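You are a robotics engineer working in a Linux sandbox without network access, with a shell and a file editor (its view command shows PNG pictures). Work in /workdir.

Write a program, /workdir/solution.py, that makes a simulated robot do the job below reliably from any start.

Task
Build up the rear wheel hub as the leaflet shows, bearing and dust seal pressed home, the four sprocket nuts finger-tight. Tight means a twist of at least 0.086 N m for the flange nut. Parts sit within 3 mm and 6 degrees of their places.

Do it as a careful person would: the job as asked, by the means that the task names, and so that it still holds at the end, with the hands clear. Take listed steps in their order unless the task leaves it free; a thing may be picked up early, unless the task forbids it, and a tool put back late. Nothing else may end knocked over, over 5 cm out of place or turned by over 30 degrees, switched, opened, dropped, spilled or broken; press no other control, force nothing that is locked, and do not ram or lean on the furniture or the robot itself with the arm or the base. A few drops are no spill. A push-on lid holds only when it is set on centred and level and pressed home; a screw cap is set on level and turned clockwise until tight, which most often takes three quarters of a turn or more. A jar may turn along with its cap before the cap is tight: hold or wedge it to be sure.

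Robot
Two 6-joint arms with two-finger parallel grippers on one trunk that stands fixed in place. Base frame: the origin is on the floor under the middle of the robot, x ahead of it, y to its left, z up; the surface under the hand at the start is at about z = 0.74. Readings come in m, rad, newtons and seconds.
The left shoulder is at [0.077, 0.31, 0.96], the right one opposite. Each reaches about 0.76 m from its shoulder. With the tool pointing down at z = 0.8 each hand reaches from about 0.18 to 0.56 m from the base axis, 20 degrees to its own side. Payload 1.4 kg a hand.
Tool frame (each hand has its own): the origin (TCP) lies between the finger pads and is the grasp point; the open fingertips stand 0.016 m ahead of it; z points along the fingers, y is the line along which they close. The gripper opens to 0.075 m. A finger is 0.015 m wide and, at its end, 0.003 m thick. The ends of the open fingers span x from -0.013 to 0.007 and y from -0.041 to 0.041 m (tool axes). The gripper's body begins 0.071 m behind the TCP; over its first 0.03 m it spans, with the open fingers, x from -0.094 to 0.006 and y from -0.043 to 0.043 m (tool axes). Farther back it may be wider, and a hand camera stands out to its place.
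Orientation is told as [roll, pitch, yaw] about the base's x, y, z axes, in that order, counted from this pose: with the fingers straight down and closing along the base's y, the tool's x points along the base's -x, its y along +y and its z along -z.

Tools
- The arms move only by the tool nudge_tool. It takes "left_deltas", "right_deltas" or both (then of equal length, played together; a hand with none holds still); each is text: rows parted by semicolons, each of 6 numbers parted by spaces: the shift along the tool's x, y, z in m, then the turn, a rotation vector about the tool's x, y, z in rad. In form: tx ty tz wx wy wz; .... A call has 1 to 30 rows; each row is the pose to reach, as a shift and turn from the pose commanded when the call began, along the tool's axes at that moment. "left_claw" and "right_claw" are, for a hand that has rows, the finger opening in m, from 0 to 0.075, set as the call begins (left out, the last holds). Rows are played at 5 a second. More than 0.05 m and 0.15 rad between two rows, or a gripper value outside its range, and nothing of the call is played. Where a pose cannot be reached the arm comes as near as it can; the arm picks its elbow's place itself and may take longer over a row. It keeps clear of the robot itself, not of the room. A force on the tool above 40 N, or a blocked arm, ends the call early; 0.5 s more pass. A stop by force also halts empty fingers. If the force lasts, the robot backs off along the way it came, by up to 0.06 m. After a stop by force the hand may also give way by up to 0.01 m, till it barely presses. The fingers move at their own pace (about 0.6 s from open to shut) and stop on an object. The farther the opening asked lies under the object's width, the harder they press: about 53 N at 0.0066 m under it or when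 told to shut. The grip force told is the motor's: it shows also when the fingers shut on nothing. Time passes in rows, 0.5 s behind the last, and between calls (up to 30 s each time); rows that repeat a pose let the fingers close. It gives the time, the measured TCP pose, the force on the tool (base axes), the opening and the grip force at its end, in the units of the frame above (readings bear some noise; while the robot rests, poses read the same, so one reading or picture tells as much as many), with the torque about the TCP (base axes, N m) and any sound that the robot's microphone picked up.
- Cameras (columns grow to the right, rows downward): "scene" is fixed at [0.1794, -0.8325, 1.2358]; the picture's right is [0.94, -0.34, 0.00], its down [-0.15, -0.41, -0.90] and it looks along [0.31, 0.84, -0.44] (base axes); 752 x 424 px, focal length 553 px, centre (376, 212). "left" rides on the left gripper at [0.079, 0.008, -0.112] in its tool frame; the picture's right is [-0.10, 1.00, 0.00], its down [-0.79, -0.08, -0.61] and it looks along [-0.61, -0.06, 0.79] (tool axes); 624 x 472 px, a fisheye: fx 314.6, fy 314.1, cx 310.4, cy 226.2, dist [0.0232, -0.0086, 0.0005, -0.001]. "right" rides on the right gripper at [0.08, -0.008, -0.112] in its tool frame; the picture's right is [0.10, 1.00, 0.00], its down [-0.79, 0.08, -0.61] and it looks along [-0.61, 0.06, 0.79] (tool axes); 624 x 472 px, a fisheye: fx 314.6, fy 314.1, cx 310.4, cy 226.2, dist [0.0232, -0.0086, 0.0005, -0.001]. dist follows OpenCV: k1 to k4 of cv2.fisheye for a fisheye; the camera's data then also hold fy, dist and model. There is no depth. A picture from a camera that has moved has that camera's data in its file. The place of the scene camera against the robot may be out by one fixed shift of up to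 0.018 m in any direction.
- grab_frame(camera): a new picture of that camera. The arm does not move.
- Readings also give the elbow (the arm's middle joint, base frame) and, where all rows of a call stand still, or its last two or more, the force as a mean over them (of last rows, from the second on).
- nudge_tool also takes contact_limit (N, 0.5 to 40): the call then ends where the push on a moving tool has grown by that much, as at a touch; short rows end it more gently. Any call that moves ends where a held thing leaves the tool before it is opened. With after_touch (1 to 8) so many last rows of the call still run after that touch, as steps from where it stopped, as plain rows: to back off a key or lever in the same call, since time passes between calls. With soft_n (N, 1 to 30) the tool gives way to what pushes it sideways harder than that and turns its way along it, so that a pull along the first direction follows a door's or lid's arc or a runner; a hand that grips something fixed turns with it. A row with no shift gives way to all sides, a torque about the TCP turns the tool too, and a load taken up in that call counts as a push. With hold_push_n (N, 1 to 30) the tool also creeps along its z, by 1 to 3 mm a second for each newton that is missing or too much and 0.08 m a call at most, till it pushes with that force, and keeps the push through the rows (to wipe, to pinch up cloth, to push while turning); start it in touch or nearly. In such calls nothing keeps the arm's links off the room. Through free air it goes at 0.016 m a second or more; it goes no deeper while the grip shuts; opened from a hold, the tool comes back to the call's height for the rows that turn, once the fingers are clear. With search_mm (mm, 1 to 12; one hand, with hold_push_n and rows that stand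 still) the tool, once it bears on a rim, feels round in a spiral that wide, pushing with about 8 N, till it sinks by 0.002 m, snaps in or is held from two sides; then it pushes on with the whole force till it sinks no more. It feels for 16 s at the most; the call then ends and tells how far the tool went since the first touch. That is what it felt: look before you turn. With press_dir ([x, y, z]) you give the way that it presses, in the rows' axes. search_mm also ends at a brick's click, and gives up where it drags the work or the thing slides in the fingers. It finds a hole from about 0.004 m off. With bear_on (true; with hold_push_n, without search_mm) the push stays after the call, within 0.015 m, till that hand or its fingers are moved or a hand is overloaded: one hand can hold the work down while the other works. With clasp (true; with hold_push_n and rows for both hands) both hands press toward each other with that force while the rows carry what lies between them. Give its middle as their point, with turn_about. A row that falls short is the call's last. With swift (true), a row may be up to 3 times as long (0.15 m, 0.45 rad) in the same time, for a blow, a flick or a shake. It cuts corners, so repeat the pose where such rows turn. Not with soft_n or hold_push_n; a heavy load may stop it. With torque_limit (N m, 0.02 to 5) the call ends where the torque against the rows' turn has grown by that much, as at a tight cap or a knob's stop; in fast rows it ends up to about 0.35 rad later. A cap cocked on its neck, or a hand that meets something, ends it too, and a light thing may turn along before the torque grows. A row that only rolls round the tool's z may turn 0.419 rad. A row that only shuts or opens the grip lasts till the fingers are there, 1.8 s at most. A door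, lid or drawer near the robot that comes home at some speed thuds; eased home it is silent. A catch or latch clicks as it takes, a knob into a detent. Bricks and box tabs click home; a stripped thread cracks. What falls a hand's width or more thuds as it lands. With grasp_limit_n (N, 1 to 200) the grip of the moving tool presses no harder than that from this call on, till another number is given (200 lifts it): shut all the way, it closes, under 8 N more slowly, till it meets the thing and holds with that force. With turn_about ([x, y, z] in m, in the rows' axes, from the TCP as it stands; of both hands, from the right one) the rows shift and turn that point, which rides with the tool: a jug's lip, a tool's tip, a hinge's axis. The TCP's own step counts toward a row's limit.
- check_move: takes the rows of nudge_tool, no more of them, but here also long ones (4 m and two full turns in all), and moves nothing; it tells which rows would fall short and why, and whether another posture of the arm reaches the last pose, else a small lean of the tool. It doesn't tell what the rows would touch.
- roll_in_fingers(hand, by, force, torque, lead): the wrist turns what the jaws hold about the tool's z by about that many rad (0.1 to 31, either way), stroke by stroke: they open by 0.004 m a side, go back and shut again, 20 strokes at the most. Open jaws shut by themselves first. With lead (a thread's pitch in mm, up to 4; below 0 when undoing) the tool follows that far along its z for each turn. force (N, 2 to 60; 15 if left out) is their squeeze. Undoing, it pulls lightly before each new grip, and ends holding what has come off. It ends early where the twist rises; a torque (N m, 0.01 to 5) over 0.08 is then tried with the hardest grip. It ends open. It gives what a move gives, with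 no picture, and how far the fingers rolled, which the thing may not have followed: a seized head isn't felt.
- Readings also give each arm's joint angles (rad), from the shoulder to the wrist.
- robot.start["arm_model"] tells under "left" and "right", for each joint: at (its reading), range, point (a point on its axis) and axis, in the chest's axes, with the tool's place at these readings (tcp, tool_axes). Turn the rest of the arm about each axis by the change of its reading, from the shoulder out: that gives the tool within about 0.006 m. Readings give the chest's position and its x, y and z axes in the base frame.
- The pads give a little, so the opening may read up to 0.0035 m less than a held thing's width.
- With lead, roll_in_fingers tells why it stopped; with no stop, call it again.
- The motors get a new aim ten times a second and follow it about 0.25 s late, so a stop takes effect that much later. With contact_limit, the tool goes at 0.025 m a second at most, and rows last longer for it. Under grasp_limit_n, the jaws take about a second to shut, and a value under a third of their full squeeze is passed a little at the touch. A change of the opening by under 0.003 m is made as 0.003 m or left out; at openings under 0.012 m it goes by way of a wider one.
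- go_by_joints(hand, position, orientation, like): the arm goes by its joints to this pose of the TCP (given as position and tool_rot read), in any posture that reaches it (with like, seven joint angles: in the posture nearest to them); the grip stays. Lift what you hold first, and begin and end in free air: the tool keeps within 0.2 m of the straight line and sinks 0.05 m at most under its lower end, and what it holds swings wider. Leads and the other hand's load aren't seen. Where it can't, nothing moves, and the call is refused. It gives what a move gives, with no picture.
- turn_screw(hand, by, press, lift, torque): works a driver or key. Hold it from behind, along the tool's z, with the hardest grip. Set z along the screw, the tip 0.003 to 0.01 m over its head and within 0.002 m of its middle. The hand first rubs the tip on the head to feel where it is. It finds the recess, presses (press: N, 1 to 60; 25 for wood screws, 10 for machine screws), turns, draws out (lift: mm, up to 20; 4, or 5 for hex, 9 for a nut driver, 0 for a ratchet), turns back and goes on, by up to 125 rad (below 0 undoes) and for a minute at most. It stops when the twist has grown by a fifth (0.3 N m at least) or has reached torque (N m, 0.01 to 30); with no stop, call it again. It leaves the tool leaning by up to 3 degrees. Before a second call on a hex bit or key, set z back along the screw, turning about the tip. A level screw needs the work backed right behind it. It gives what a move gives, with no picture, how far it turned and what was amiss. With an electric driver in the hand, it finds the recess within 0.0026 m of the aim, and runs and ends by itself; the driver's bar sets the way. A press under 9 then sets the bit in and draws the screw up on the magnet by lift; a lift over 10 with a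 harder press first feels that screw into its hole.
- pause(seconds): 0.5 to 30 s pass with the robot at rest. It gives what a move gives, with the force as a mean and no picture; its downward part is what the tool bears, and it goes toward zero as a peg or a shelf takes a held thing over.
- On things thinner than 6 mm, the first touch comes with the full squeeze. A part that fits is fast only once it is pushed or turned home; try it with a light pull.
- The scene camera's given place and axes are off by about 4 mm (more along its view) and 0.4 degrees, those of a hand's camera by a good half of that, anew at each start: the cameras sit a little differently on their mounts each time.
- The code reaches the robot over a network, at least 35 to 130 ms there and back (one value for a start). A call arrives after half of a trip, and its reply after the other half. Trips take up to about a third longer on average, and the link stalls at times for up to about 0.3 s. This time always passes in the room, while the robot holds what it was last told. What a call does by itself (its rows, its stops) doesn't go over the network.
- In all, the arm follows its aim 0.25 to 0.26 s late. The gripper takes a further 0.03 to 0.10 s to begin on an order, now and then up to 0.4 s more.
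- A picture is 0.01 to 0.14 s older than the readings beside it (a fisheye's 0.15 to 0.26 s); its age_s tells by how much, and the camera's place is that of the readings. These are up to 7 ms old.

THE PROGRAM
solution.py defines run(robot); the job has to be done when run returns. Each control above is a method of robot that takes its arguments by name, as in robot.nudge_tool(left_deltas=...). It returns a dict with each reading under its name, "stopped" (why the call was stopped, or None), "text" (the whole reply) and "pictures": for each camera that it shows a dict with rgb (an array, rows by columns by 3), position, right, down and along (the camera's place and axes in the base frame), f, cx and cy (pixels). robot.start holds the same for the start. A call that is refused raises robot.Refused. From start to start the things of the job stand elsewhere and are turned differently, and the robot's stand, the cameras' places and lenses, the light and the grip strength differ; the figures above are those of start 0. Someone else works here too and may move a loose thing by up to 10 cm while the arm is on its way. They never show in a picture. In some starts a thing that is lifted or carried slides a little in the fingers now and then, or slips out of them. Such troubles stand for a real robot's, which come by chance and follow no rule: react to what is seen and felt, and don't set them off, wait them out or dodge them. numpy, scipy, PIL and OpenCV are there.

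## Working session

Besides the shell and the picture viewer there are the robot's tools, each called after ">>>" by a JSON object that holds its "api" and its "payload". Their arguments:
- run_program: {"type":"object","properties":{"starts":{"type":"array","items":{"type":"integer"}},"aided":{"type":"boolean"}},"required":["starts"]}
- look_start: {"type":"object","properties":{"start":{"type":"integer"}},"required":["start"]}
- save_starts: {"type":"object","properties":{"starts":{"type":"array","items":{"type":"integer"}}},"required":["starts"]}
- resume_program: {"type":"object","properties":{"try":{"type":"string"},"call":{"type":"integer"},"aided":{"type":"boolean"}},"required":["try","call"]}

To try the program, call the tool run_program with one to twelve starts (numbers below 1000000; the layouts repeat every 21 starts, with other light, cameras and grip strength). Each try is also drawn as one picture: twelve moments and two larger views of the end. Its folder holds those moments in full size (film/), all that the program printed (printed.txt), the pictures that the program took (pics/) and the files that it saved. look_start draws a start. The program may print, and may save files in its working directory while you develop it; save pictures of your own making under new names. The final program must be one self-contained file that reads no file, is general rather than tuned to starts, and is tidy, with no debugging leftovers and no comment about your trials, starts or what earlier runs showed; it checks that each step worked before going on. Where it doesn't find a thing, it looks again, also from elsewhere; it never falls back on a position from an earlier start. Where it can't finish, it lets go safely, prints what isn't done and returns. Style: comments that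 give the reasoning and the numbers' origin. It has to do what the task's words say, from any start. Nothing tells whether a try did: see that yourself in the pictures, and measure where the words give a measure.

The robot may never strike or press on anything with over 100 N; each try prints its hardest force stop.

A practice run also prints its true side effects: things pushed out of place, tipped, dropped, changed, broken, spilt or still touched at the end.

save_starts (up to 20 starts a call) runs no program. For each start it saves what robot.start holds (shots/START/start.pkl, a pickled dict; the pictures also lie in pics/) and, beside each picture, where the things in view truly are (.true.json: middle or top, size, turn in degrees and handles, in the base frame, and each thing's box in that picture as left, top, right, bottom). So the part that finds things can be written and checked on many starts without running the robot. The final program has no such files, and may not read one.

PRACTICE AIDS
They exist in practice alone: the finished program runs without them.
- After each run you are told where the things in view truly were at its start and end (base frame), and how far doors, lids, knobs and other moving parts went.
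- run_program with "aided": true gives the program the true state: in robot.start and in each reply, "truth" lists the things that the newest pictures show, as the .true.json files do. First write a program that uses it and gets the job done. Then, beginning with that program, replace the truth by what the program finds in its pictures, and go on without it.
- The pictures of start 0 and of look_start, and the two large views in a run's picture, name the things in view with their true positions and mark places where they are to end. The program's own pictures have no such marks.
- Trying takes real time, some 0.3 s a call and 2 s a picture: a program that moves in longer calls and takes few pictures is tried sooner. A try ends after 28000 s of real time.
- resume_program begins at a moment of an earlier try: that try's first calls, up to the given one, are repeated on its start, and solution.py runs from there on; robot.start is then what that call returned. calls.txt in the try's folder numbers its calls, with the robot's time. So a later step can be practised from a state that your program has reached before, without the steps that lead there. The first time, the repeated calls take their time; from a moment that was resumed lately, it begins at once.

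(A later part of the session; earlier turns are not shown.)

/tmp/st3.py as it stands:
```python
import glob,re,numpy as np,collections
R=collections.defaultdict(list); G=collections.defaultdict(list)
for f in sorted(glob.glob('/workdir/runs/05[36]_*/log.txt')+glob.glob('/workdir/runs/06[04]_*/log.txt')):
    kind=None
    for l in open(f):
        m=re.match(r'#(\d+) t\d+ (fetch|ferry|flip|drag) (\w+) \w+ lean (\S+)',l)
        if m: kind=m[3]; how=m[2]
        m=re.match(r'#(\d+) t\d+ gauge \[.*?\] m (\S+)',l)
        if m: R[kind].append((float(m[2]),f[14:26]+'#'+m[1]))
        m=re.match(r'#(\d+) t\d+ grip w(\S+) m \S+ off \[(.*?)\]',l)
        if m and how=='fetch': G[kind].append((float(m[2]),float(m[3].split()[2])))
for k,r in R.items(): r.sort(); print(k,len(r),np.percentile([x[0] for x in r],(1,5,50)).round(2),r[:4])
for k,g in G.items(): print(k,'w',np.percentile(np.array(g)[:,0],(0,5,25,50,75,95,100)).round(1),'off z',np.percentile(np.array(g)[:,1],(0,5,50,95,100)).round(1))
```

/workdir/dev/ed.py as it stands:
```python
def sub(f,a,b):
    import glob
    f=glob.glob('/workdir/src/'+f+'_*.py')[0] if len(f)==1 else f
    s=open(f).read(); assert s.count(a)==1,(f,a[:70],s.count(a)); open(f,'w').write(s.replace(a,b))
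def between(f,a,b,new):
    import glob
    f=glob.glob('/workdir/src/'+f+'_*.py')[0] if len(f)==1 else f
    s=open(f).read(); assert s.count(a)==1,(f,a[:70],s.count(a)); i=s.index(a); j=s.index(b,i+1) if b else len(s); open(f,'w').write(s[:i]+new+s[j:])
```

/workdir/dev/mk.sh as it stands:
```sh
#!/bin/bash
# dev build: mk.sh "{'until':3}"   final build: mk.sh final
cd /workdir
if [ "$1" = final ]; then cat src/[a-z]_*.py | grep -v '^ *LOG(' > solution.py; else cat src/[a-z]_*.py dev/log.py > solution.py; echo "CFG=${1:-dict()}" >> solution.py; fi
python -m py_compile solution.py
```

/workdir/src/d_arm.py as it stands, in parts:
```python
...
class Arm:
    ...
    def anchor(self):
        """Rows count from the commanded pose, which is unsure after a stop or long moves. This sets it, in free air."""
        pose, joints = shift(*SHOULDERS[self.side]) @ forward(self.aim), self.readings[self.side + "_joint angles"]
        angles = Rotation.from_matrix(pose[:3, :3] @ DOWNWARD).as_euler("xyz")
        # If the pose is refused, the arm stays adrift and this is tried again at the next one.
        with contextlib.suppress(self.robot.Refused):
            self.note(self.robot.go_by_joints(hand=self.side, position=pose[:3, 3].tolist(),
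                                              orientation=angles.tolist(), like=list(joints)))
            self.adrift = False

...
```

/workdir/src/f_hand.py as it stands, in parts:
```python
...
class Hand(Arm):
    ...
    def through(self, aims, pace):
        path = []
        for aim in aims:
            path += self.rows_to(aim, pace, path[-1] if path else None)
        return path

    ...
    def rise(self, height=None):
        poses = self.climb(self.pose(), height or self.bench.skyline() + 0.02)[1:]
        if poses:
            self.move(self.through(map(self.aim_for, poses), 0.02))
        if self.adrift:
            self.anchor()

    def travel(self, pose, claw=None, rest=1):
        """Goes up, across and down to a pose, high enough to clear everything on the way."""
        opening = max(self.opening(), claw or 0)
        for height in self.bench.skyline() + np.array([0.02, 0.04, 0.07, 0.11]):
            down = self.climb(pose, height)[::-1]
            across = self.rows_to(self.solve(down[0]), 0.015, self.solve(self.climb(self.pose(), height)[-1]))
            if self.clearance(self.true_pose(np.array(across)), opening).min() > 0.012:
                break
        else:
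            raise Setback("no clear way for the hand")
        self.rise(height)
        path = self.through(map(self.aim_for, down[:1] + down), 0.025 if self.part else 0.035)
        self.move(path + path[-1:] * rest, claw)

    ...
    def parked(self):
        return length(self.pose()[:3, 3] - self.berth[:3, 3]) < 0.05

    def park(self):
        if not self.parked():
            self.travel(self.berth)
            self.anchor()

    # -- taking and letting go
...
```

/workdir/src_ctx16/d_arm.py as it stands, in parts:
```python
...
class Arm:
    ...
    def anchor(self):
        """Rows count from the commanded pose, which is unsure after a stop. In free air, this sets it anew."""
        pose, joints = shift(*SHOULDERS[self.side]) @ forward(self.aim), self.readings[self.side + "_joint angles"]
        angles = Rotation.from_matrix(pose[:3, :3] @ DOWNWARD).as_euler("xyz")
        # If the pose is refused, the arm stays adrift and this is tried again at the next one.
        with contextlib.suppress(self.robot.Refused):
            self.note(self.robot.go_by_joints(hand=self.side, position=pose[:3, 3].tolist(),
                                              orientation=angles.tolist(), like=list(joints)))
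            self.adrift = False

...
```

```bash
cd /workdir; python - <<'E'
exec(open('dev/ed.py').read())
sub('f','''            self.travel(self.berth)
            self.anchor()
''','''            self.travel(self.berth)
''')
sub('d','''"""Rows count from the commanded pose, which is unsure after a stop or long moves. This sets it, in free air."""''','''"""Rows count from the commanded pose, which is unsure after a stop. In free air, this sets it anew."""''')
sub('f','''        self.rise(height)
        path = self.through(map(self.aim_for, down[:1]''','''        # While this hand was parked, a stop of the other may have reset its commanded pose too.
        self.adrift |= self.parked()
        self.rise(height)
        path = self.through(map(self.aim_for, down[:1]''')
E
dev/mk.sh final; python dev/lint.py; grep -n CHECKPOINT runs/064_start186/log.txt | sed -n 9,11p;  dev/mk.sh "dict(until=5)"
```

```text
unused globals ['_']
unused defs []
unused attrs set()
long [] lines 2281
160:#410 t703 CHECKPOINT 9
174:#442 t749 CHECKPOINT 10
241:#575 t1081 CHECKPOINT 11
```

>>> {"api": "run_program", "payload": {"starts": [178], "aided": true}}

```text
start 178: the program ran to its end; ended at 453 s after 264 calls; force stops 0; side effects: none; picture: runs/065_start178/film.png
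truly, at the start (base frame, m): rear wheel hub middle [0.542, -0.06, 0.771], turned 41.0 degrees; black distance tube middle [0.428, 0.109, 0.757], turned 77.0 degrees; rubber damper middle [0.546, 0.214, 0.751], turned 106.0 degrees; rubber damper middle [0.36, 0.316, 0.751], turned -164.0 degrees; rubber damper middle [0.497, 0.113, 0.751], turned 130.0 degrees; rubber damper middle [0.653, 0.266, 0.751], turned -169.0 degrees; sprocket carrier middle [0.399, -0.262, 0.761], turned 166.0 degrees; chain sprocket middle [0.598, -0.271, 0.752], turned -70.0 degrees; silver axle collar middle [0.375, 0.135, 0.751], turned 44.0 degrees; wheel bearing middle [0.367, -0.127, 0.746], turned -58.0 degrees; green dust seal middle [0.517, 0.334, 0.744], turned -63.0 degrees; flange nut middle [0.447, -0.473, 0.746], turned 53.0 degrees; flange nut middle [0.494, -0.415, 0.746], turned 69.0 degrees; flange nut middle [0.364, 0.005, 0.746], turned -97.0 degrees; flange nut middle [0.569, -0.47, 0.746], turned -3.0 degrees
truly, at the end (base frame, m): rear wheel hub middle [0.374, -0.038, 0.771], turned 43.0 degrees; rubber damper middle [0.546, 0.214, 0.751], turned 106.0 degrees; rubber damper middle [0.36, 0.316, 0.751], turned -164.0 degrees; rubber damper middle [0.375, 0.0, 0.789], turned 89.0 degrees; rubber damper middle [0.653, 0.266, 0.751], turned -169.0 degrees; sprocket carrier middle [0.399, -0.262, 0.761], turned 166.0 degrees; chain sprocket middle [0.598, -0.271, 0.752], turned -70.0 degrees; silver axle collar middle [0.375, 0.135, 0.751], turned 44.0 degrees; wheel bearing middle [0.374, -0.038, 0.796], turned -58.0 degrees; green dust seal middle [0.517, 0.334, 0.744], turned -63.0 degrees; flange nut middle [0.447, -0.473, 0.746], turned 53.0 degrees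; flange nut middle [0.494, -0.415, 0.746], turned 69.0 degrees; flange nut middle [0.419, 0.195, 0.746], turned -61.0 degrees; flange nut middle [0.569, -0.47, 0.746], turned -3.0 degrees
ALL DONE t=453
```

```bash
cd /workdir; awk '$2==1' runs/065_start178/arrive.txt | awk 'NR%3==0{printf "%s:(%.0f %.0f %.0f) ",$1,$14*1e3,$15*1e3,$16*1e3}'; echo; grep "said" runs/065_start178/log.txt | cut -c1-150; grep -c go_by runs/065_start178/calls.txt
```

```text
66:(-1 0 -3) 125:(0 -0 -3) 135:(-0 0 -3) 144:(1 -1 1) 150:(1 -1 -0) 228:(-0 1 -2) 238:(0 -0 -3) 254:(0 0 -2) 
#209 t369   said: heard: snap
9
```

```bash
cd /workdir; dev/mk.sh "dict()"
```

```text
(no output)
```

>>> {"api": "run_program", "payload": {"starts": [213,214,215,217,218,219,220,221,222,225,227,228], "aided": true}}

```text
start 213: the program ran to its end; ended at 2374 s after 1172 calls; force stops 0; side effects: none; picture: runs/066_start213/film.png
truly, at the start (base frame, m): rear wheel hub middle [0.648, 0.052, 0.771], turned -172.0 degrees; black distance tube middle [0.511, 0.258, 0.757], turned 60.0 degrees; rubber damper middle [0.687, 0.421, 0.751], turned 26.0 degrees; rubber damper middle [0.513, 0.17, 0.751], turned 8.0 degrees; rubber damper middle [0.606, 0.227, 0.751], turned -144.0 degrees; rubber damper middle [0.556, 0.368, 0.751], turned 145.0 degrees; sprocket carrier middle [0.468, -0.155, 0.761], turned 86.0 degrees; chain sprocket middle [0.663, -0.239, 0.75], turned -74.0 degrees; silver axle collar middle [0.743, 0.25, 0.751], turned 21.0 degrees; wheel bearing middle [0.475, 0.077, 0.746], turned -12.0 degrees; green dust seal middle [0.441, 0.205, 0.744], turned 75.0 degrees; flange nut middle [0.528, -0.248, 0.746], turned 128.0 degrees; flange nut middle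 [0.464, 0.018, 0.746], turned -167.0 degrees; flange nut middle [0.762, 0.066, 0.746], turned 103.0 degrees; flange nut middle [0.535, -0.349, 0.746], turned -96.0 degrees
truly, at the end (base frame, m): rear wheel hub middle [0.456, -0.178, 0.771], turned -173.0 degrees; sprocket carrier middle [0.457, -0.178, 0.806], turned 6.0 degrees; chain sprocket middle [0.457, -0.179, 0.813], turned -174.0 degrees; silver axle collar middle [0.457, -0.178, 0.826], turned 23.0 degrees; green dust seal middle [0.457, -0.178, 0.819], turned -67.0 degrees; flange nut middle [0.422, -0.15, 0.822], turned -107.0 degrees; flange nut middle [0.428, -0.213, 0.822], turned -29.0 degrees; flange nut middle [0.491, -0.207, 0.822], turned -145.0 degrees; flange nut middle [0.485, -0.144, 0.822], turned -79.0 degrees
Setback: the tube isn't where it was
Setback: the damper has to be taken another way
Setback: the nut isn't where it was
Setback: the nut has to be taken another way
Setback: the nut isn't where it was
Setback: the nut lies otherwise than it seemed to
Setback: the collar has to be taken another way
ALL DONE t=2374

start 214: the program ran to its end; ended at 2264 s after 1098 calls; force stops 0; side effects: none; picture: runs/066_start214/film.png
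truly, at the start (base frame, m): rear wheel hub middle [0.498, -0.129, 0.771], turned -83.0 degrees; black distance tube middle [0.56, -0.011, 0.757], turned 131.0 degrees; rubber damper middle [0.681, 0.053, 0.751], turned 24.0 degrees; rubber damper middle [0.449, 0.233, 0.751], turned 157.0 degrees; rubber damper middle [0.67, -0.112, 0.751], turned 142.0 degrees; rubber damper middle [0.576, 0.207, 0.751], turned -44.0 degrees; sprocket carrier middle [0.439, -0.311, 0.761], turned 23.0 degrees; chain sprocket middle [0.653, -0.325, 0.752], turned -70.0 degrees; silver axle collar middle [0.693, -0.03, 0.751], turned 147.0 degrees; wheel bearing middle [0.533, 0.289, 0.746], turned 48.0 degrees; green dust seal middle [0.453, 0.093, 0.744], turned -22.0 degrees; flange nut middle [0.37, -0.085, 0.746], turned 70.0 degrees; flange nut middle [0.505, -0.45, 0.746], turned -74.0 degrees; flange nut middle [0.485, -0.533, 0.746], turned 67.0 degrees; flange nut middle [0.504, -0.569, 0.746], turned -82.0 degrees
truly, at the end (base frame, m): rear wheel hub middle [0.446, -0.147, 0.771], turned -83.0 degrees; sprocket carrier middle [0.446, -0.147, 0.806], turned 6.0 degrees; chain sprocket middle [0.446, -0.148, 0.813], turned 6.0 degrees; silver axle collar middle [0.446, -0.147, 0.826], turned 149.0 degrees; green dust seal middle [0.446, -0.147, 0.819], turned -42.0 degrees; flange nut middle [0.481, -0.176, 0.822], turned 155.0 degrees; flange nut middle [0.474, -0.112, 0.822], turned 44.0 degrees; flange nut middle [0.417, -0.182, 0.822], turned 97.0 degrees; flange nut middle [0.411, -0.119, 0.822], turned -78.0 degrees
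Setback: the hub isn't where it was
Setback: the hand doesn't reach that far
ALL DONE t=2264

start 215: the program ran to its end; ended at 2281 s after 1106 calls; force stops 0; side effects: none; picture: runs/066_start215/film.png
truly, at the start (base frame, m): rear wheel hub middle [0.563, 0.045, 0.771], turned -100.0 degrees; black distance tube middle [0.474, 0.208, 0.757], turned 139.0 degrees; rubber damper middle [0.624, 0.205, 0.751], turned 102.0 degrees; rubber damper middle [0.406, 0.164, 0.751], turned 101.0 degrees; rubber damper middle [0.696, 0.095, 0.751], turned 26.0 degrees; rubber damper middle [0.6, 0.433, 0.751], turned -124.0 degrees; sprocket carrier middle [0.479, -0.159, 0.761], turned -100.0 degrees; chain sprocket middle [0.658, -0.178, 0.752], turned -76.0 degrees; silver axle collar middle [0.738, 0.333, 0.751], turned 35.0 degrees; wheel bearing middle [0.431, -0.049, 0.746], turned 113.0 degrees; green dust seal middle [0.396, 0.058, 0.744], turned 120.0 degrees; flange nut middle [0.375, -0.26, 0.746], turned 37.0 degrees; flange nut middle [0.5, -0.335, 0.746], turned -115.0 degrees; flange nut middle [0.464, -0.252, 0.746], turned 73.0 degrees; flange nut middle [0.425, -0.265, 0.746], turned -15.0 degrees
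truly, at the end (base frame, m): rear wheel hub middle [0.419, -0.088, 0.771], turned -101.0 degrees; sprocket carrier middle [0.418, -0.088, 0.806], turned -102.0 degrees; chain sprocket middle [0.418, -0.088, 0.813], turned -12.0 degrees; silver axle collar middle [0.417, -0.088, 0.826], turned 10.0 degrees; green dust seal middle [0.418, -0.088, 0.819], turned 66.0 degrees; flange nut middle [0.393, -0.05, 0.822], turned 121.0 degrees; flange nut middle [0.38, -0.113, 0.822], turned -10.0 degrees; flange nut middle [0.456, -0.063, 0.822], turned 172.0 degrees; flange nut middle [0.443, -0.126, 0.822], turned 43.0 degrees
Setback: the hub isn't where it was
Setback: the damper has to be taken another way
Setback: the nut isn't where it was
ALL DONE t=2281

start 217: the program ran to its end; ended at 2051 s after 947 calls; force stops 0; side effects: none; picture: runs/066_start217/film.png
truly, at the start (base frame, m): rear wheel hub middle [0.456, 0.002, 0.771], turned -49.0 degrees; black distance tube middle [0.651, 0.215, 0.757], turned 11.0 degrees; rubber damper middle [0.426, 0.172, 0.751], turned -13.0 degrees; rubber damper middle [0.524, 0.166, 0.751], turned -96.0 degrees; rubber damper middle [0.413, 0.34, 0.751], turned -56.0 degrees; rubber damper middle [0.53, 0.293, 0.751], turned 18.0 degrees; sprocket carrier middle [0.419, -0.186, 0.761], turned -91.0 degrees; chain sprocket middle [0.601, -0.226, 0.752], turned -74.0 degrees; silver axle collar middle [0.341, 0.247, 0.751], turned 116.0 degrees; wheel bearing middle [0.344, 0.165, 0.746], turned 66.0 degrees; green dust seal middle [0.638, -0.009, 0.744], turned 171.0 degrees; flange nut middle [0.309, -0.195, 0.746], turned -132.0 degrees; flange nut middle [0.489, -0.392, 0.746], turned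 112.0 degrees; flange nut middle [0.669, -0.371, 0.746], turned 69.0 degrees; flange nut middle [0.491, -0.345, 0.746], turned -158.0 degrees
truly, at the end (base frame, m): rear wheel hub middle [0.38, -0.035, 0.771], turned -50.0 degrees; sprocket carrier middle [0.379, -0.034, 0.806], turned -50.0 degrees; chain sprocket middle [0.379, -0.034, 0.813], turned 40.0 degrees; silver axle collar middle [0.379, -0.034, 0.826], turned 37.0 degrees; green dust seal middle [0.379, -0.034, 0.819], turned 150.0 degrees; flange nut middle [0.334, -0.03, 0.822], turned -54.0 degrees; flange nut middle [0.383, 0.01, 0.822], turned -115.0 degrees; flange nut middle [0.424, -0.038, 0.822], turned 176.0 degrees; flange nut middle [0.375, -0.079, 0.822], turned -66.0 degrees
ALL DONE t=2051

start 218: the program ran to its end; ended at 2213 s after 1050 calls; force stops 0; side effects: none; picture: runs/066_start218/film.png
truly, at the start (base frame, m): rear wheel hub middle [0.408, 0.049, 0.771], turned 76.0 degrees; black distance tube middle [0.423, 0.185, 0.757], turned 95.0 degrees; rubber damper middle [0.599, 0.015, 0.751], turned 154.0 degrees; rubber damper middle [0.515, 0.296, 0.751], turned -38.0 degrees; rubber damper middle [0.401, 0.263, 0.751], turned -138.0 degrees; rubber damper middle [0.432, 0.401, 0.751], turned 84.0 degrees; sprocket carrier middle [0.405, -0.147, 0.761], turned -116.0 degrees; chain sprocket middle [0.607, -0.18, 0.752], turned -76.0 degrees; silver axle collar middle [0.609, 0.217, 0.751], turned -43.0 degrees; wheel bearing middle [0.339, 0.361, 0.746], turned 94.0 degrees; green dust seal middle [0.559, 0.115, 0.744], turned -140.0 degrees; flange nut middle [0.581, -0.308, 0.746], turned 69.0 degrees; flange nut middle [0.337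, -0.383, 0.746], turned 22.0 degrees; flange nut middle [0.529, 0.03, 0.746], turned -83.0 degrees; flange nut middle [0.515, -0.316, 0.746], turned -1.0 degrees; rear hub leaflet middle [0.767, 0.138, 0.873], turned -83.0 degrees
truly, at the end (base frame, m): rear wheel hub middle [0.37, -0.04, 0.771], turned 74.0 degrees; sprocket carrier middle [0.37, -0.04, 0.806], turned -107.0 degrees; chain sprocket middle [0.37, -0.04, 0.813], turned 74.0 degrees; silver axle collar middle [0.37, -0.039, 0.826], turned -77.0 degrees; green dust seal middle [0.37, -0.04, 0.819], turned -99.0 degrees; flange nut middle [0.41, -0.018, 0.822], turned 116.0 degrees; flange nut middle [0.349, 0.0, 0.822], turned 124.0 degrees; flange nut middle [0.331, -0.061, 0.822], turned -60.0 degrees; flange nut middle [0.392, -0.079, 0.822], turned 112.0 degrees
Setback: the nut isn't where it was
ALL DONE t=2213

start 219: the program ran to its end; ended at 2035 s after 933 calls; force stops 0; side effects: none; picture: runs/066_start219/film.png
truly, at the start (base frame, m): rear wheel hub middle [0.492, 0.044, 0.771], turned -77.0 degrees; black distance tube middle [0.5, 0.329, 0.757], turned -3.0 degrees; rubber damper middle [0.413, 0.34, 0.751], turned -30.0 degrees; rubber damper middle [0.511, 0.264, 0.751], turned 13.0 degrees; rubber damper middle [0.304, 0.1, 0.751], turned -17.0 degrees; rubber damper middle [0.589, 0.341, 0.751], turned -16.0 degrees; sprocket carrier middle [0.369, -0.232, 0.761], turned -2.0 degrees; chain sprocket middle [0.576, -0.163, 0.752], turned -71.0 degrees; silver axle collar middle [0.592, 0.162, 0.751], turned -18.0 degrees; wheel bearing middle [0.425, 0.22, 0.746], turned 38.0 degrees; green dust seal middle [0.632, 0.039, 0.744],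 turned 80.0 degrees; flange nut middle [0.352, -0.023, 0.746], turned 39.0 degrees; flange nut middle [0.493, -0.35, 0.746], turned 142.0 degrees; flange nut middle [0.393, -0.336, 0.746], turned -130.0 degrees; flange nut middle [0.413, -0.119, 0.746], turned -59.0 degrees
truly, at the end (base frame, m): rear wheel hub middle [0.362, -0.029, 0.771], turned -76.0 degrees; sprocket carrier middle [0.362, -0.029, 0.806], turned 12.0 degrees; chain sprocket middle [0.363, -0.029, 0.813], turned 12.0 degrees; silver axle collar middle [0.362, -0.029, 0.826], turned -61.0 degrees; green dust seal middle [0.362, -0.029, 0.819], turned 68.0 degrees; flange nut middle [0.4, -0.053, 0.822], turned 174.0 degrees; flange nut middle [0.386, 0.009, 0.822], turned -120.0 degrees; flange nut middle [0.338, -0.067, 0.822], turned -63.0 degrees; flange nut middle [0.324, -0.004, 0.822], turned 66.0 degrees
ALL DONE t=2034

start 220: the program ran to its end; ended at 2064 s after 948 calls; force stops 0; side effects: none; picture: runs/066_start220/film.png
truly, at the start (base frame, m): rear wheel hub middle [0.542, -0.06, 0.771], turned 41.0 degrees; black distance tube middle [0.428, 0.109, 0.757], turned 77.0 degrees; rubber damper middle [0.546, 0.214, 0.751], turned 106.0 degrees; rubber damper middle [0.36, 0.316, 0.751], turned -164.0 degrees; rubber damper middle [0.497, 0.113, 0.751], turned 130.0 degrees; rubber damper middle [0.653, 0.266, 0.751], turned -169.0 degrees; sprocket carrier middle [0.399, -0.262, 0.761], turned 166.0 degrees; chain sprocket middle [0.598, -0.271, 0.752], turned -70.0 degrees; silver axle collar middle [0.375, 0.135, 0.751], turned 44.0 degrees; wheel bearing middle [0.367, -0.127, 0.746], turned -58.0 degrees; green dust seal middle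 [0.517, 0.334, 0.744], turned -63.0 degrees; flange nut middle [0.447, -0.473, 0.746], turned 53.0 degrees; flange nut middle [0.494, -0.415, 0.746], turned 69.0 degrees; flange nut middle [0.364, 0.005, 0.746], turned -97.0 degrees; flange nut middle [0.569, -0.47, 0.746], turned -3.0 degrees
truly, at the end (base frame, m): rear wheel hub middle [0.374, -0.038, 0.771], turned 40.0 degrees; sprocket carrier middle [0.373, -0.037, 0.806], turned -141.0 degrees; chain sprocket middle [0.373, -0.038, 0.813], turned -141.0 degrees; silver axle collar middle [0.373, -0.037, 0.826], turned -36.0 degrees; green dust seal middle [0.373, -0.037, 0.819], turned -160.0 degrees; flange nut middle [0.418, -0.042, 0.822], turned 179.0 degrees; flange nut middle [0.329, -0.033, 0.822], turned -177.0 degrees; flange nut middle [0.369, -0.082, 0.822], turned 113.0 degrees; flange nut middle [0.378, 0.007, 0.822], turned -178.0 degrees
ALL DONE t=2064

start 221: the program ran to its end; ended at 2030 s after 948 calls; force stops 0; side effects: none; picture: runs/066_start221/film.png
truly, at the start (base frame, m): rear wheel hub middle [0.508, -0.08, 0.771], turned -90.0 degrees; black distance tube middle [0.4, -0.163, 0.757], turned 32.0 degrees; rubber damper middle [0.52, 0.056, 0.751], turned -167.0 degrees; rubber damper middle [0.408, 0.14, 0.751], turned 155.0 degrees; rubber damper middle [0.338, -0.02, 0.751], turned 149.0 degrees; rubber damper middle [0.647, 0.271, 0.751], turned 32.0 degrees; sprocket carrier middle [0.381, -0.263, 0.761], turned 93.0 degrees; chain sprocket middle [0.603, -0.275, 0.752], turned -70.0 degrees; silver axle collar middle [0.422, 0.035, 0.751], turned 16.0 degrees; wheel bearing middle [0.494, 0.135, 0.746], turned 3.0 degrees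; green dust seal middle [0.595, 0.187, 0.744], turned 48.0 degrees; flange nut middle [0.361, -0.389, 0.746], turned -169.0 degrees; flange nut middle [0.407, -0.086, 0.746], turned -38.0 degrees; flange nut middle [0.446, -0.455, 0.746], turned -176.0 degrees; flange nut middle [0.566, -0.562, 0.746], turned 31.0 degrees
truly, at the end (base frame, m): rear wheel hub middle [0.375, -0.057, 0.771], turned -91.0 degrees; sprocket carrier middle [0.375, -0.058, 0.806], turned 88.0 degrees; chain sprocket middle [0.375, -0.058, 0.813], turned -92.0 degrees; silver axle collar middle [0.374, -0.057, 0.826], turned -168.0 degrees; green dust seal middle [0.375, -0.058, 0.819], turned -22.0 degrees; flange nut middle [0.341, -0.088, 0.822], turned -66.0 degrees; flange nut middle [0.344, -0.025, 0.822], turned 124.0 degrees; flange nut middle [0.408, -0.027, 0.822], turned -60.0 degrees; flange nut middle [0.405, -0.091, 0.822], turned 151.0 degrees
ALL DONE t=2030

start 222: the program ran to its end; ended at 2117 s after 1023 calls; force stops 0; side effects: none; picture: runs/066_start222/film.png
truly, at the start (base frame, m): rear wheel hub middle [0.515, -0.136, 0.771], turned 0.0 degrees; black distance tube middle [0.495, 0.17, 0.757], turned -121.0 degrees; rubber damper middle [0.504, 0.047, 0.751], turned -16.0 degrees; rubber damper middle [0.345, 0.073, 0.751], turned 144.0 degrees; rubber damper middle [0.36, -0.046, 0.751], turned -76.0 degrees; rubber damper middle [0.603, 0.21, 0.751], turned 172.0 degrees; sprocket carrier middle [0.437, -0.292, 0.761], turned -92.0 degrees; chain sprocket middle [0.607, -0.327, 0.752], turned -75.0 degrees; silver axle collar middle [0.444, 0.086, 0.751], turned -162.0 degrees; wheel bearing middle [0.587, -0.003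, 0.746], turned 175.0 degrees; green dust seal middle [0.487, 0.295, 0.744], turned -102.0 degrees; flange nut middle [0.4, -0.146, 0.746], turned 159.0 degrees; flange nut middle [0.484, -0.414, 0.746], turned 128.0 degrees; flange nut middle [0.423, -0.396, 0.746], turned -158.0 degrees; flange nut middle [0.365, -0.434, 0.746], turned 149.0 degrees
truly, at the end (base frame, m): rear wheel hub middle [0.385, -0.036, 0.771], turned 0.0 degrees; sprocket carrier middle [0.385, -0.036, 0.806], turned -91.0 degrees; chain sprocket middle [0.384, -0.036, 0.813], turned 89.0 degrees; silver axle collar middle [0.385, -0.036, 0.826], turned 3.0 degrees; green dust seal middle [0.385, -0.036, 0.819], turned 164.0 degrees; flange nut middle [0.416, -0.068, 0.822], turned 172.0 degrees; flange nut middle [0.417, -0.004, 0.822], turned -122.0 degrees; flange nut middle [0.353, -0.067, 0.822], turned -63.0 degrees; flange nut middle [0.353, -0.004, 0.822], turned -116.0 degrees
Setback: the bearing isn't where it was
Setback: the sprocket slipped out of the fingers
Setback: the collar slipped out of the fingers
ALL DONE t=2118

start 225: the program ran to its end; ended at 1999 s after 910 calls; force stops 0; side effects: none; picture: runs/066_start225/film.png
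truly, at the start (base frame, m): rear wheel hub middle [0.473, -0.034, 0.771], turned 94.0 degrees; black distance tube middle [0.502, 0.077, 0.757], turned -131.0 degrees; rubber damper middle [0.337, 0.178, 0.751], turned -26.0 degrees; rubber damper middle [0.405, 0.385, 0.751], turned -45.0 degrees; rubber damper middle [0.471, 0.155, 0.751], turned 111.0 degrees; rubber damper middle [0.63, 0.334, 0.751], turned -106.0 degrees; sprocket carrier middle [0.371, -0.221, 0.761], turned -91.0 degrees; chain sprocket middle [0.553, -0.225, 0.752], turned -70.0 degrees; silver axle collar middle [0.382, 0.098, 0.751], turned 47.0 degrees; wheel bearing middle [0.528, 0.226, 0.746], turned 11.0 degrees; green dust seal middle [0.403, 0.28, 0.744], turned -32.0 degrees; flange nut middle [0.406, -0.379, 0.746], turned -167.0 degrees; flange nut middle [0.339, -0.365, 0.746], turned -174.0 degrees; flange nut middle [0.276, -0.188, 0.746], turned -127.0 degrees; flange nut middle [0.375, -0.304, 0.746], turned 0.0 degrees
truly, at the end (base frame, m): rear wheel hub middle [0.373, -0.022, 0.771], turned 92.0 degrees; sprocket carrier middle [0.373, -0.023, 0.806], turned -89.0 degrees; chain sprocket middle [0.372, -0.023, 0.813], turned 1.0 degrees; silver axle collar middle [0.372, -0.022, 0.826], turned -86.0 degrees; green dust seal middle [0.373, -0.023, 0.819], turned -108.0 degrees; flange nut middle [0.404, 0.01, 0.822], turned -56.0 degrees; flange nut middle [0.34, 0.008, 0.822], turned -51.0 degrees; flange nut middle [0.342, -0.055, 0.822], turned -61.0 degrees; flange nut middle [0.405, -0.054, 0.822], turned 54.0 degrees
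Setback: the bearing slipped out of the fingers
ALL DONE t=1999

start 227: the program ran to its end; ended at 2009 s after 984 calls; force stops 0; side effects: none; picture: runs/066_start227/film.png
truly, at the start (base frame, m): rear wheel hub middle [0.529, -0.029, 0.771], turned -94.0 degrees; black distance tube middle [0.352, 0.038, 0.757], turned 138.0 degrees; rubber damper middle [0.403, 0.332, 0.751], turned -169.0 degrees; rubber damper middle [0.488, 0.417, 0.751], turned 47.0 degrees; rubber damper middle [0.559, 0.128, 0.751], turned 177.0 degrees; rubber damper middle [0.455, 0.169, 0.751], turned 90.0 degrees; sprocket carrier middle [0.385, -0.195, 0.761], turned -84.0 degrees; chain sprocket middle [0.598, -0.227, 0.752], turned -73.0 degrees; silver axle collar middle [0.34, 0.101, 0.751], turned -39.0 degrees; wheel bearing middle [0.623, 0.35, 0.746], turned 123.0 degrees; green dust seal middle [0.511, 0.278, 0.744], turned 65.0 degrees; flange nut middle [0.633, -0.385, 0.746], turned 48.0 degrees; flange nut middle [0.368, -0.074, 0.746], turned -75.0 degrees; flange nut middle [0.441, -0.346, 0.746], turned -116.0 degrees; flange nut middle [0.406, -0.419, 0.746], turned -163.0 degrees
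truly, at the end (base frame, m): rear wheel hub middle [0.374, -0.035, 0.771], turned -93.0 degrees; sprocket carrier middle [0.373, -0.035, 0.806], turned -93.0 degrees; chain sprocket middle [0.373, -0.036, 0.813], turned -94.0 degrees; silver axle collar middle [0.372, -0.034, 0.826], turned -129.0 degrees; green dust seal middle [0.373, -0.035, 0.819], turned 53.0 degrees; flange nut middle [0.403, -0.069, 0.822], turned 114.0 degrees; flange nut middle [0.407, -0.005, 0.822], turned 2.0 degrees; flange nut middle [0.343, -0.001, 0.822], turned 5.0 degrees; flange nut middle [0.339, -0.065, 0.822], turned -62.0 degrees
ALL DONE t=2009

start 228: the program ran to its end; ended at 2099 s after 1027 calls; force stops 0; side effects: none; picture: runs/066_start228/film.png
truly, at the start (base frame, m): rear wheel hub middle [0.574, -0.022, 0.771], turned -168.0 degrees; black distance tube middle [0.541, 0.255, 0.757], turned 76.0 degrees; rubber damper middle [0.398, -0.134, 0.751], turned -115.0 degrees; rubber damper middle [0.369, 0.05, 0.751], turned -4.0 degrees; rubber damper middle [0.507, 0.354, 0.751], turned -157.0 degrees; rubber damper middle [0.483, 0.174, 0.751], turned 23.0 degrees; sprocket carrier middle [0.395, -0.271, 0.761], turned 95.0 degrees; chain sprocket middle [0.603, -0.275, 0.752], turned -70.0 degrees; silver axle collar middle [0.357, 0.229, 0.751], turned -76.0 degrees; wheel bearing middle [0.43, -0.016, 0.746], turned 52.0 degrees; green dust seal middle [0.608, 0.161, 0.744], turned -102.0 degrees; flange nut middle [0.381, -0.403, 0.746], turned -91.0 degrees; flange nut middle [0.449, -0.439, 0.746], turned 86.0 degrees; flange nut middle [0.622, -0.493, 0.746], turned -82.0 degrees; flange nut middle [0.524, -0.501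, 0.746], turned -40.0 degrees
truly, at the end (base frame, m): rear wheel hub middle [0.374, -0.082, 0.771], turned -166.0 degrees; sprocket carrier middle [0.374, -0.082, 0.806], turned 103.0 degrees; chain sprocket middle [0.374, -0.082, 0.813], turned -167.0 degrees; silver axle collar middle [0.374, -0.082, 0.826], turned 148.0 degrees; green dust seal middle [0.374, -0.082, 0.819], turned -45.0 degrees; flange nut middle [0.397, -0.044, 0.822], turned -2.0 degrees; flange nut middle [0.35, -0.121, 0.822], turned 158.0 degrees; flange nut middle [0.412, -0.106, 0.822], turned 48.0 degrees; flange nut middle [0.335, -0.059, 0.822], turned -156.0 degrees
ALL DONE t=2098
```

```bash
cd /workdir; cp -r src src_066; sed -i "s#06\[04\]_#066_#; s#glob.glob('/workdir/runs/05\[36\]_\*/log.txt')+##" /tmp/st3.py; python /tmp/st3.py | cut -c1-230; for r in runs/066_*; do echo "$r $(grep -c gauge $r/log.txt) gauges, heard: $(grep -o 'heard: .*' $r/log.txt | cut -c8- | tr '\n' ',')"; done
```

```text
tube 78 [0.38 0.44 0.56] [(0.36, '066_start227#138'), (0.39, '066_start228#152'), (0.41, '066_start215#173'), (0.41, '066_start227#135')]
bearing 82 [0.49 0.54 0.68] [(0.47, '066_start222#211'), (0.5, '066_start227#172'), (0.5, '066_start227#177'), (0.52, '066_start227#174')]
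damper 254 [0.4  0.58 0.7 ] [(0.35, '066_start227#246'), (0.37, '066_start227#250'), (0.38, '066_start227#252'), (0.41, '066_start227#248')]
carrier 52 [0.66 0.68 0.72] [(0.65, '066_start219#385'), (0.66, '066_start219#387'), (0.67, '066_start219#390'), (0.68, '066_start218#469')]
sprocket 76 [0.67 0.68 0.78] [(0.66, '066_start227#478'), (0.67, '066_start219#424'), (0.67, '066_start227#496'), (0.68, '066_start227#487')]
nut 313 [0.54 0.61 0.78] [(0.51, '066_start228#683'), (0.52, '066_start228#681'), (0.54, '066_start228#585'), (0.54, '066_start228#588')]
seal 59 [0.36 0.4  0.76] [(0.36, '066_start225#840'), (0.36, '066_start225#842'), (0.39, '066_start225#838'), (0.4, '066_start225#836')]
collar 90 [0.51 0.52 0.64] [(0.49, '066_start219#914'), (0.51, '066_start218#1029'), (0.51, '066_start219#912'), (0.52, '066_start219#924')]
tube w [17.4 17.5 17.7 17.8 18.  18.2 18.4] off z [-1.1 -0.8  0.5  1.1  1.1]
bearing w [35.  35.1 35.5 35.6 35.7 35.9 36. ] off z [0.  0.  0.4 1.7 2.9]
damper w [29.9 31.  31.6 31.8 32.3 33.5 33.7] off z [-0.3 -0.1  1.9  3.5  4. ]
carrier w [51.3 51.3 51.4 51.5 51.5 51.5 51.5] off z [-1.2 -0.9  0.9  1.7  1.9]
sprocket w [48.  48.  48.1 48.1 48.2 48.3 48.4] off z [-1.  -0.9  0.   0.9  1. ]
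nut w [12.1 12.1 12.2 12.2 12.3 14.8 15.2] off z [-0.8 -0.5  0.9  2.2  2.4]
seal w [ 9.1  9.3  9.6  9.8 10.  10.5 10.7] off z [-2.7 -1.4  0.6  1.   1.1]
collar w [21.1 21.1 21.1 21.3 21.5 21.6 21.6] off z [-0.3 -0.1  0.4  2.1  3.1]
runs/066_start213 82 gauges, heard: snap,snap,
runs/066_start214 73 gauges, heard: snap,snap,
runs/066_start215 78 gauges, heard: snap,pop,snap,snap,
runs/066_start217 93 gauges, heard: snap,snap,
runs/066_start218 76 gauges, heard: snap,pop,snap,snap,
runs/066_start219 80 gauges, heard: snap,snap,
runs/066_start220 70 gauges, heard: snap,snap,
runs/066_start221 79 gauges, heard: snap,snap,
runs/066_start222 92 gauges, heard: snap,snap,
runs/066_start225 80 gauges, heard: snap,snap,
runs/066_start227 110 gauges, heard: snap,snap,
runs/066_start228 91 gauges, heard: snap,pop,snap,snap,
```

```bash
cd /workdir; grep -B14 -A8 "doesn't reach" runs/066_start214/log.txt | cut -c1-160; echo; grep -B5 -A14 "sprocket slipped" runs/066_start222/log.txt | cut -c1-160
```

```text
#1019 t2141 press 4 False [1.7 0.3 -0.6 -0.0 -0.4 0.1]
#1020 t2142   said: heard: snap
#1020 t2142 press 10 True [1.8 0.4 -2.4 -0.0 -0.2 0.1]
#1022 t2144 tips -1.001
#1027 t2151 height seal 1.8 tilt 1.6 m 0.57 TRUE-est [0.6 -0.1 -0.8] h8
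#1027 t2151 >> Done: dust seal
#1027 t2151 CHECKPOINT 15
#1028 t2154 >> Done: bearing still fast
#1028 t2154 CHECKPOINT 16
#1029 t2154 ferry collar right lean 0.91 cost 1.44 [698.5 -25.3] -> [480.0 -400.0]
#1033 t2164 sight collar m 0.47 moved [1.0 3.6 1.0 0.0 0.0 -6.3] z 1.0
#1035 t2166 sight collar m 0.39 moved [0.0 0.0 1.0 0.0 0.0 0.0] z 1.0
#1037 t2168 sight collar m 0.44 moved [0.7 -0.7 2.6 0.0 0.0 -11.0] z 2.6
#1037 t2168 miss [0.7 0.7 4.4 -0.1 -0.3 -11.2]
#1037 t2168 >> Setback: the hand doesn't reach that far
#1038 t2170 ferry collar right lean 0.91 cost 1.72 [700.2 -22.4] -> [480.0 -420.0]
#1042 t2178 sight collar m 0.41 moved [0.0 -0.2 0.9 0.0 0.0 -6.4] z 0.9
#1044 t2180 sight collar m 0.38 moved [0.0 0.0 0.9 0.0 0.0 0.0] z 0.9
#1046 t2182 sight collar m 0.53 moved [-0.0 1.9 2.0 0.0 0.0 -1.4] z 2.0
#1046 t2182 miss [-0.9 1.9 0.4 0.0 0.3 -1.4]
#1048 t2185 sight collar m 0.45 moved [0.8 -0.6 2.1 0.0 0.0 -4.9] z 2.1
#1048 t2185 miss [0.9 1.5 1.1 0.2 -0.2 -4.9]
#1050 t2187 grip w21.1 m 0.64 off [0.6 0.7 0.9 0.2 -0.1 -4.9]

#452 t732 CHECKPOINT 9
#453 t735 fetch sprocket right lean 0.00 cost 0.32 [604.0 -336.9] -> [385.8 -40.3]
#464 t750 miss [-1.1 0.2 -1.0 0.0 0.1 -0.1]
#466 t753 grip w48.1 m 0.88 off [0.1 -0.2 -1.0 0.1 -0.1 0.0]
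#467 t755   said: stopped in row 7 (right hand): the held thing left the tool; the commanded pose is now the measured one
#467 t755 >> Setback: the sprocket slipped out of the fingers
#471 t762 patch sprocket [602.5 -337.5] s 0.53 m 0.88
#471 t762 find sprocket [ 0.624 -0.337] []
#471 t762 fetch sprocket right lean 0.00 cost 0.34 [602.4 -337.2] -> [386.6 -39.9]
#482 t781 miss [0.5 0.9 -0.7 -0.1 -0.0 -0.2]
#484 t783 grip w48.1 m 0.88 off [0.0 0.0 -0.0 0.0 0.1 -0.6]
#488 t792 gauge [-0.2 -0.3 53.1 -0.5 0.6 -0.3] m 0.87 0.75 w48.1 TRUE-est [0.2 0.2 -2.1] h9
#490 t795 gauge [0.1 0.6 47.5 -0.5 -0.4 0.2] m 0.88 0.72 w48.1 TRUE-est [-0.2 0.6 -1.5] h8
#492 t797 gauge [0.1 0.1 45.7 0.3 0.2 -0.2] m 0.83 0.73 w48.1 TRUE-est [-0.4 0.4 -0.7] h7
#495 t800 gauge [0.3 0.2 37.5 0.4 0.3 0.1] m 0.80 0.74 w48.1 TRUE-est [0.0 0.4 -0.5] h6
#500 t806 height sprocket 0.4 tilt 0.1 m 0.79 TRUE-est [-0.1 -0.3 0.3] h6
#500 t806 >> Done: sprocket
#500 t806 CHECKPOINT 10
#501 t808 fetch nut right lean 0.07 cost 0.10 [479.9 -421.5] -> [417.1 -7.5]
#512 t824 miss [0.7 0.7 1.6 0.2 0.1 1.4]
```

```bash
cd /workdir; cat src/b_shapes.py
```

```text
# ---------------------------------------------------------------- shapes
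# Dimensions are in millimetres, measured on the parts; z counts from a part's foot.

def arc(radius, z, start=0.0, end=2 * np.pi, at=(0, 0)):
    """Points about 2 mm apart on a level arc, each with the step to the next one."""
    count = max(int(abs(end - start) * max(radius / 2, 3.5)), 2)
    angle = start + (end - start) * (np.arange(count) + 0.5) / count
    cos, sin, pace = np.cos(angle), np.sin(angle), radius * (end - start) / count
    return np.c_[at[0] + radius * cos, at[1] + radius * sin, np.full(count, z), -sin * pace, cos * pace, 0 * cos]


def line(start, end):
    start, run = np.array(start, float), np.subtract(end, start)
    count = max(int(length(run) / 1.5), 2)
    return np.c_[start + run * (np.arange(count)[:, None] + 0.5) / count, np.tile(run / count, (count, 1))]


def mirrored(*edges):
    edges = np.vstack(edges)
    return np.vstack([edges, edges * [1, -1, 1, 1, -1, 1]])


def repeated(times, *edges):
    edges = np.vstack(edges).reshape(-1, 3)
    return np.vstack([apply(turn(z=2 * np.pi * k / times), edges).reshape(-1, 6) for k in range(times)])


def within(value, low, high):
    # The margin keeps an edge from being hidden by the faces that meet in it.
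    return (value > low + 0.25) & (value < high - 0.25)


def rings(x, y, z, *sections):
    """Whether points lie in any of the rings (inner radius, outer radius, bottom, top)."""
    radius = np.hypot(x, y)
    return np.any([within(radius, a, b) & within(z, c, d) for a, b, c, d in sections], axis=0)


def folded(x, y):
    """Maps a shape with the symmetry of a square onto its first eighth."""
    return np.maximum(abs(x), abs(y)), np.minimum(abs(x), abs(y))


class Shape:
    """Sharp edges, upright cylinders (x, y, radius, bottom, top) and a test for `inside`, all at the pose `lie`."""

    def __init__(self, edges, solid, barrels=(), lie=np.eye(4)):
        self.sharp, self.solid, self.barrels, self.lie = np.vstack(edges), solid, barrels, lie
        self.points = apply(lie, self.sharp[:, :3] * MM)
        self.radius, self.height = length(self.points[:, :2]).max(), self.points[:, 2].max()

    def set_on_bench(self, rotation):
        """The rotation, with the shift that centres the turned shape and has it touch the bench."""
        points = apply(rotation, self.points)
        low, high = points.min(axis=0), points.max(axis=0)
        return shift(*-(low + high)[:2] / 2, -low[2]) @ rotation

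    def contains(self, points):
        return self.solid(*np.moveaxis(apply(inverse(self.lie), points) / MM, -1, 0))

    def outline(self, eye):
        """The sharp edges and, as seen from `eye`, the flanks of the cylinders."""
        edges = [self.sharp]
        for x, y, radius, low, high in self.barrels:
            toward = apply(inverse(self.lie), eye)[:2] / MM - (x, y)
            half = np.arccos(min(radius / length(toward), 1))
            for angle in heading(toward) + np.array([-half, half]):
                foot = x + radius * np.cos(angle), y + radius * np.sin(angle)
                edges.append(line((*foot, low), (*foot, high)))
        edges = np.vstack(edges) * MM
        return np.c_[apply(self.lie, edges[:, :3]), edges[:, 3:] @ self.lie[:3, :3].T]


def fingers(opening):
    """Both fingers in the tool's frame: wedges with a straight front and a slanting back."""
    half = opening / MM / 2
    corners = [(6, half + 2.9, 16), (6, half + 7.64, -10.7), (6, half + 15.2, -29)]
    edges = mirrored(line(*corners[:2]), line(*corners[1:]), line((-6.45, half, 16), (-37.3, half + 1.33, -19)),
                     line((4, half, 16), (-5.5, half, 16)), line((6, half + 0.5, 16), (6, half + 2, 16)))
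    return Shape([edges], lambda x, y, z: np.zeros(x.shape, bool))


def hand(opening):
    """The fingers and the rail above them, a little oversize, as something that hides other things."""
    def solid(x, y, z):
        rise, out = 16 - z, abs(y) - opening / MM / 2
        thick = np.maximum(3.9 + 0.18 * rise, -2.4 + 0.42 * rise)
        finger = (rise > -0.7) & (x < 6.8) & (x > -7.5 - 0.95 * rise) & (out > -0.7) & (out < thick)
        return finger | ((rise > 74) & (x < 7) & (abs(y) < 65))
    return Shape([line((0, 0, -60), (0, 0, 16))], solid)


def hub_solid(x, y, z):
    rib = (folded(x, y)[1] < 2.35) & rings(x, y, z, (19, 60, 0, 59.1))
    return rib | rings(x, y, z, (56.3, 60.5, 0, 62), (10, 60, 0, 37.8), (57, 72, 46.5, 50.3), (57, 72, 4, 8),
                       (18.9, 24, 0, 61.5), (10, 24, 0, 49.7))


HUB = Shape([arc(72, 50.3), arc(72, 46.5), arc(60.5, 62), arc(56.3, 62), arc(56.3, 37.8),
             arc(24, 61.5), arc(18.9, 61.5), arc(18.9, 49.7), arc(10, 49.7),
             repeated(4, mirrored(line((27, 2.6, 59.1), (54, 2.6, 59.1))))], hub_solid)

STUD = 45 / np.sqrt(2)
STUDS = [(STUD, STUD), (-STUD, STUD), (-STUD, -STUD), (STUD, -STUD)]


def carrier_solid(x, y, z):
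    stud = rings(abs(x) - STUD, abs(y) - STUD, z, (-1, 4, 19, 40))
    return stud | rings(x, y, z, (5.9, 58, 18, 23.8), (20.1, 25.8, 19, 36.6), (5.9, 25, 19, 29.1))


CARRIER = Shape([arc(57.9, 23.8), arc(57.9, 18), arc(25.8, 36.6), arc(20.1, 36.6), arc(20.1, 29.1), arc(5.9, 29.1),
                 repeated(4, arc(2.9, 41, at=STUDS[0]))], carrier_solid, [(*at, 3.95, 24.5, 39.5) for at in STUDS])


def sprocket_solid(x, y, z):
    x, y = folded(x, y)
    return rings(x, y, z, (26.4, 71, 0, 6)) & (np.hypot(x - 50, y) > 9.1) & (np.hypot(x - STUD, y - STUD) > 4.6)


SPROCKET = Shape([edge for z in (0, 6) for edge in (
    arc(26.4, z), repeated(4, arc(4.4, z, at=STUDS[0]), arc(8.9, z, at=(50, 0))))], sprocket_solid)

# The carrier with the sprocket on it, whose holes show the turn when nuts hide the studs.
CROWN = Shape([CARRIER.sharp, arc(26.4, 30.3), repeated(4, arc(8.9, 30.3, at=(50, 0)))],
              lambda x, y, z: carrier_solid(x, y, z) | sprocket_solid(x, y, z - 24.3), CARRIER.barrels)
# What is left to be seen of it once nuts and seal are on.
UNIT = Shape([arc(25.8, 36.6), arc(20.1, 36.6), arc(5.9, 29.1),
              repeated(4, arc(8.9, 30.3, at=(50, 0)), arc(4.1, 42.3, at=STUDS[0]))], CROWN.solid)

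POCKET = 37.5                    # from the hub's axis to the middle of a damper in its pocket


def damper_shape(scale=1.0):
    """Two lobes on a thin bridge, curved about the axis of the hub that they fit; x runs through the slot."""
    inner, outer, slot, end, top = 24.7, 55.3, 4.55, 2.85, 22
    span = {r: (np.arcsin(slot / r), np.pi / 4 - np.arcsin(end / r)) for r in (inner, outer)}

    def corner(radius, which, z):
        return radius * np.cos(span[radius][which]), radius * np.sin(span[radius][which]), z

    edges = [line(corner(inner, 0, top), corner(outer, 0, top))]
    for z in (0, top):
        edges += [arc(inner, z, *span[inner]), arc(outer, z, *span[outer]),
                  line(corner(inner, 1, z), corner(outer, 1, z))]
    edges += [line(corner(r, k, 3), corner(r, k, top)) for r in span for k in (0, 1)]

    def solid(x, y, z):
        x = x + POCKET
        between_ends, off_slot = (x - abs(y)) / np.sqrt(2) > end + 0.3, (abs(y) > slot + 0.3) | (z < 2)
        return rings(x, y, z, (inner, outer, 0, top)) & between_ends & off_slot

    middle = np.array([0, 0, top / 2, 0, 0, 0])
    return Shape([(mirrored(*edges) - [POCKET, 0, 0, 0, 0, 0] - middle) * scale + middle],
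                 lambda x, y, z: solid(x / scale, y / scale, (z - top / 2) / scale + top / 2))


def bush(inner, outer, top, *marks):
    """A plain ring; `marks` are the radii of further circles on its top."""
    return Shape([arc(r, z) for r in (inner, outer) for z in (0, top)] + [arc(r, top) for r in marks],
                 lambda x, y, z: rings(x, y, z, (inner, outer, 0, top)), [(0, 0, outer, 0, top)])


def nut_solid(x, y, z):
    flat = np.hypot(x, y) * np.cos(wrapped(np.arctan2(y, x), np.pi / 3))
    return ((flat < 6.25) & rings(x, y, z, (4.1, 9, 0, 12))) | rings(x, y, z, (4.1, 8.6, 0, 1.2))


DAMPER = damper_shape()
TUBE = bush(5.85, 9.45, 33.6)
BEARING = bush(5.85, 18.3, 12, 8.95, 15.25)
SEAL = bush(11.8, 19.6, 6.5)
COLLAR = bush(5.95, 11.2, 22)
NUT = Shape([arc(4.1, 12), arc(4.1, 0), arc(8.6, 0.5),
             repeated(6, line((6.5, -3, 12), (6.5, 3, 12)), line((6.5, 3.75, 3), (6.5, 3.75, 11)))], nut_solid)
```

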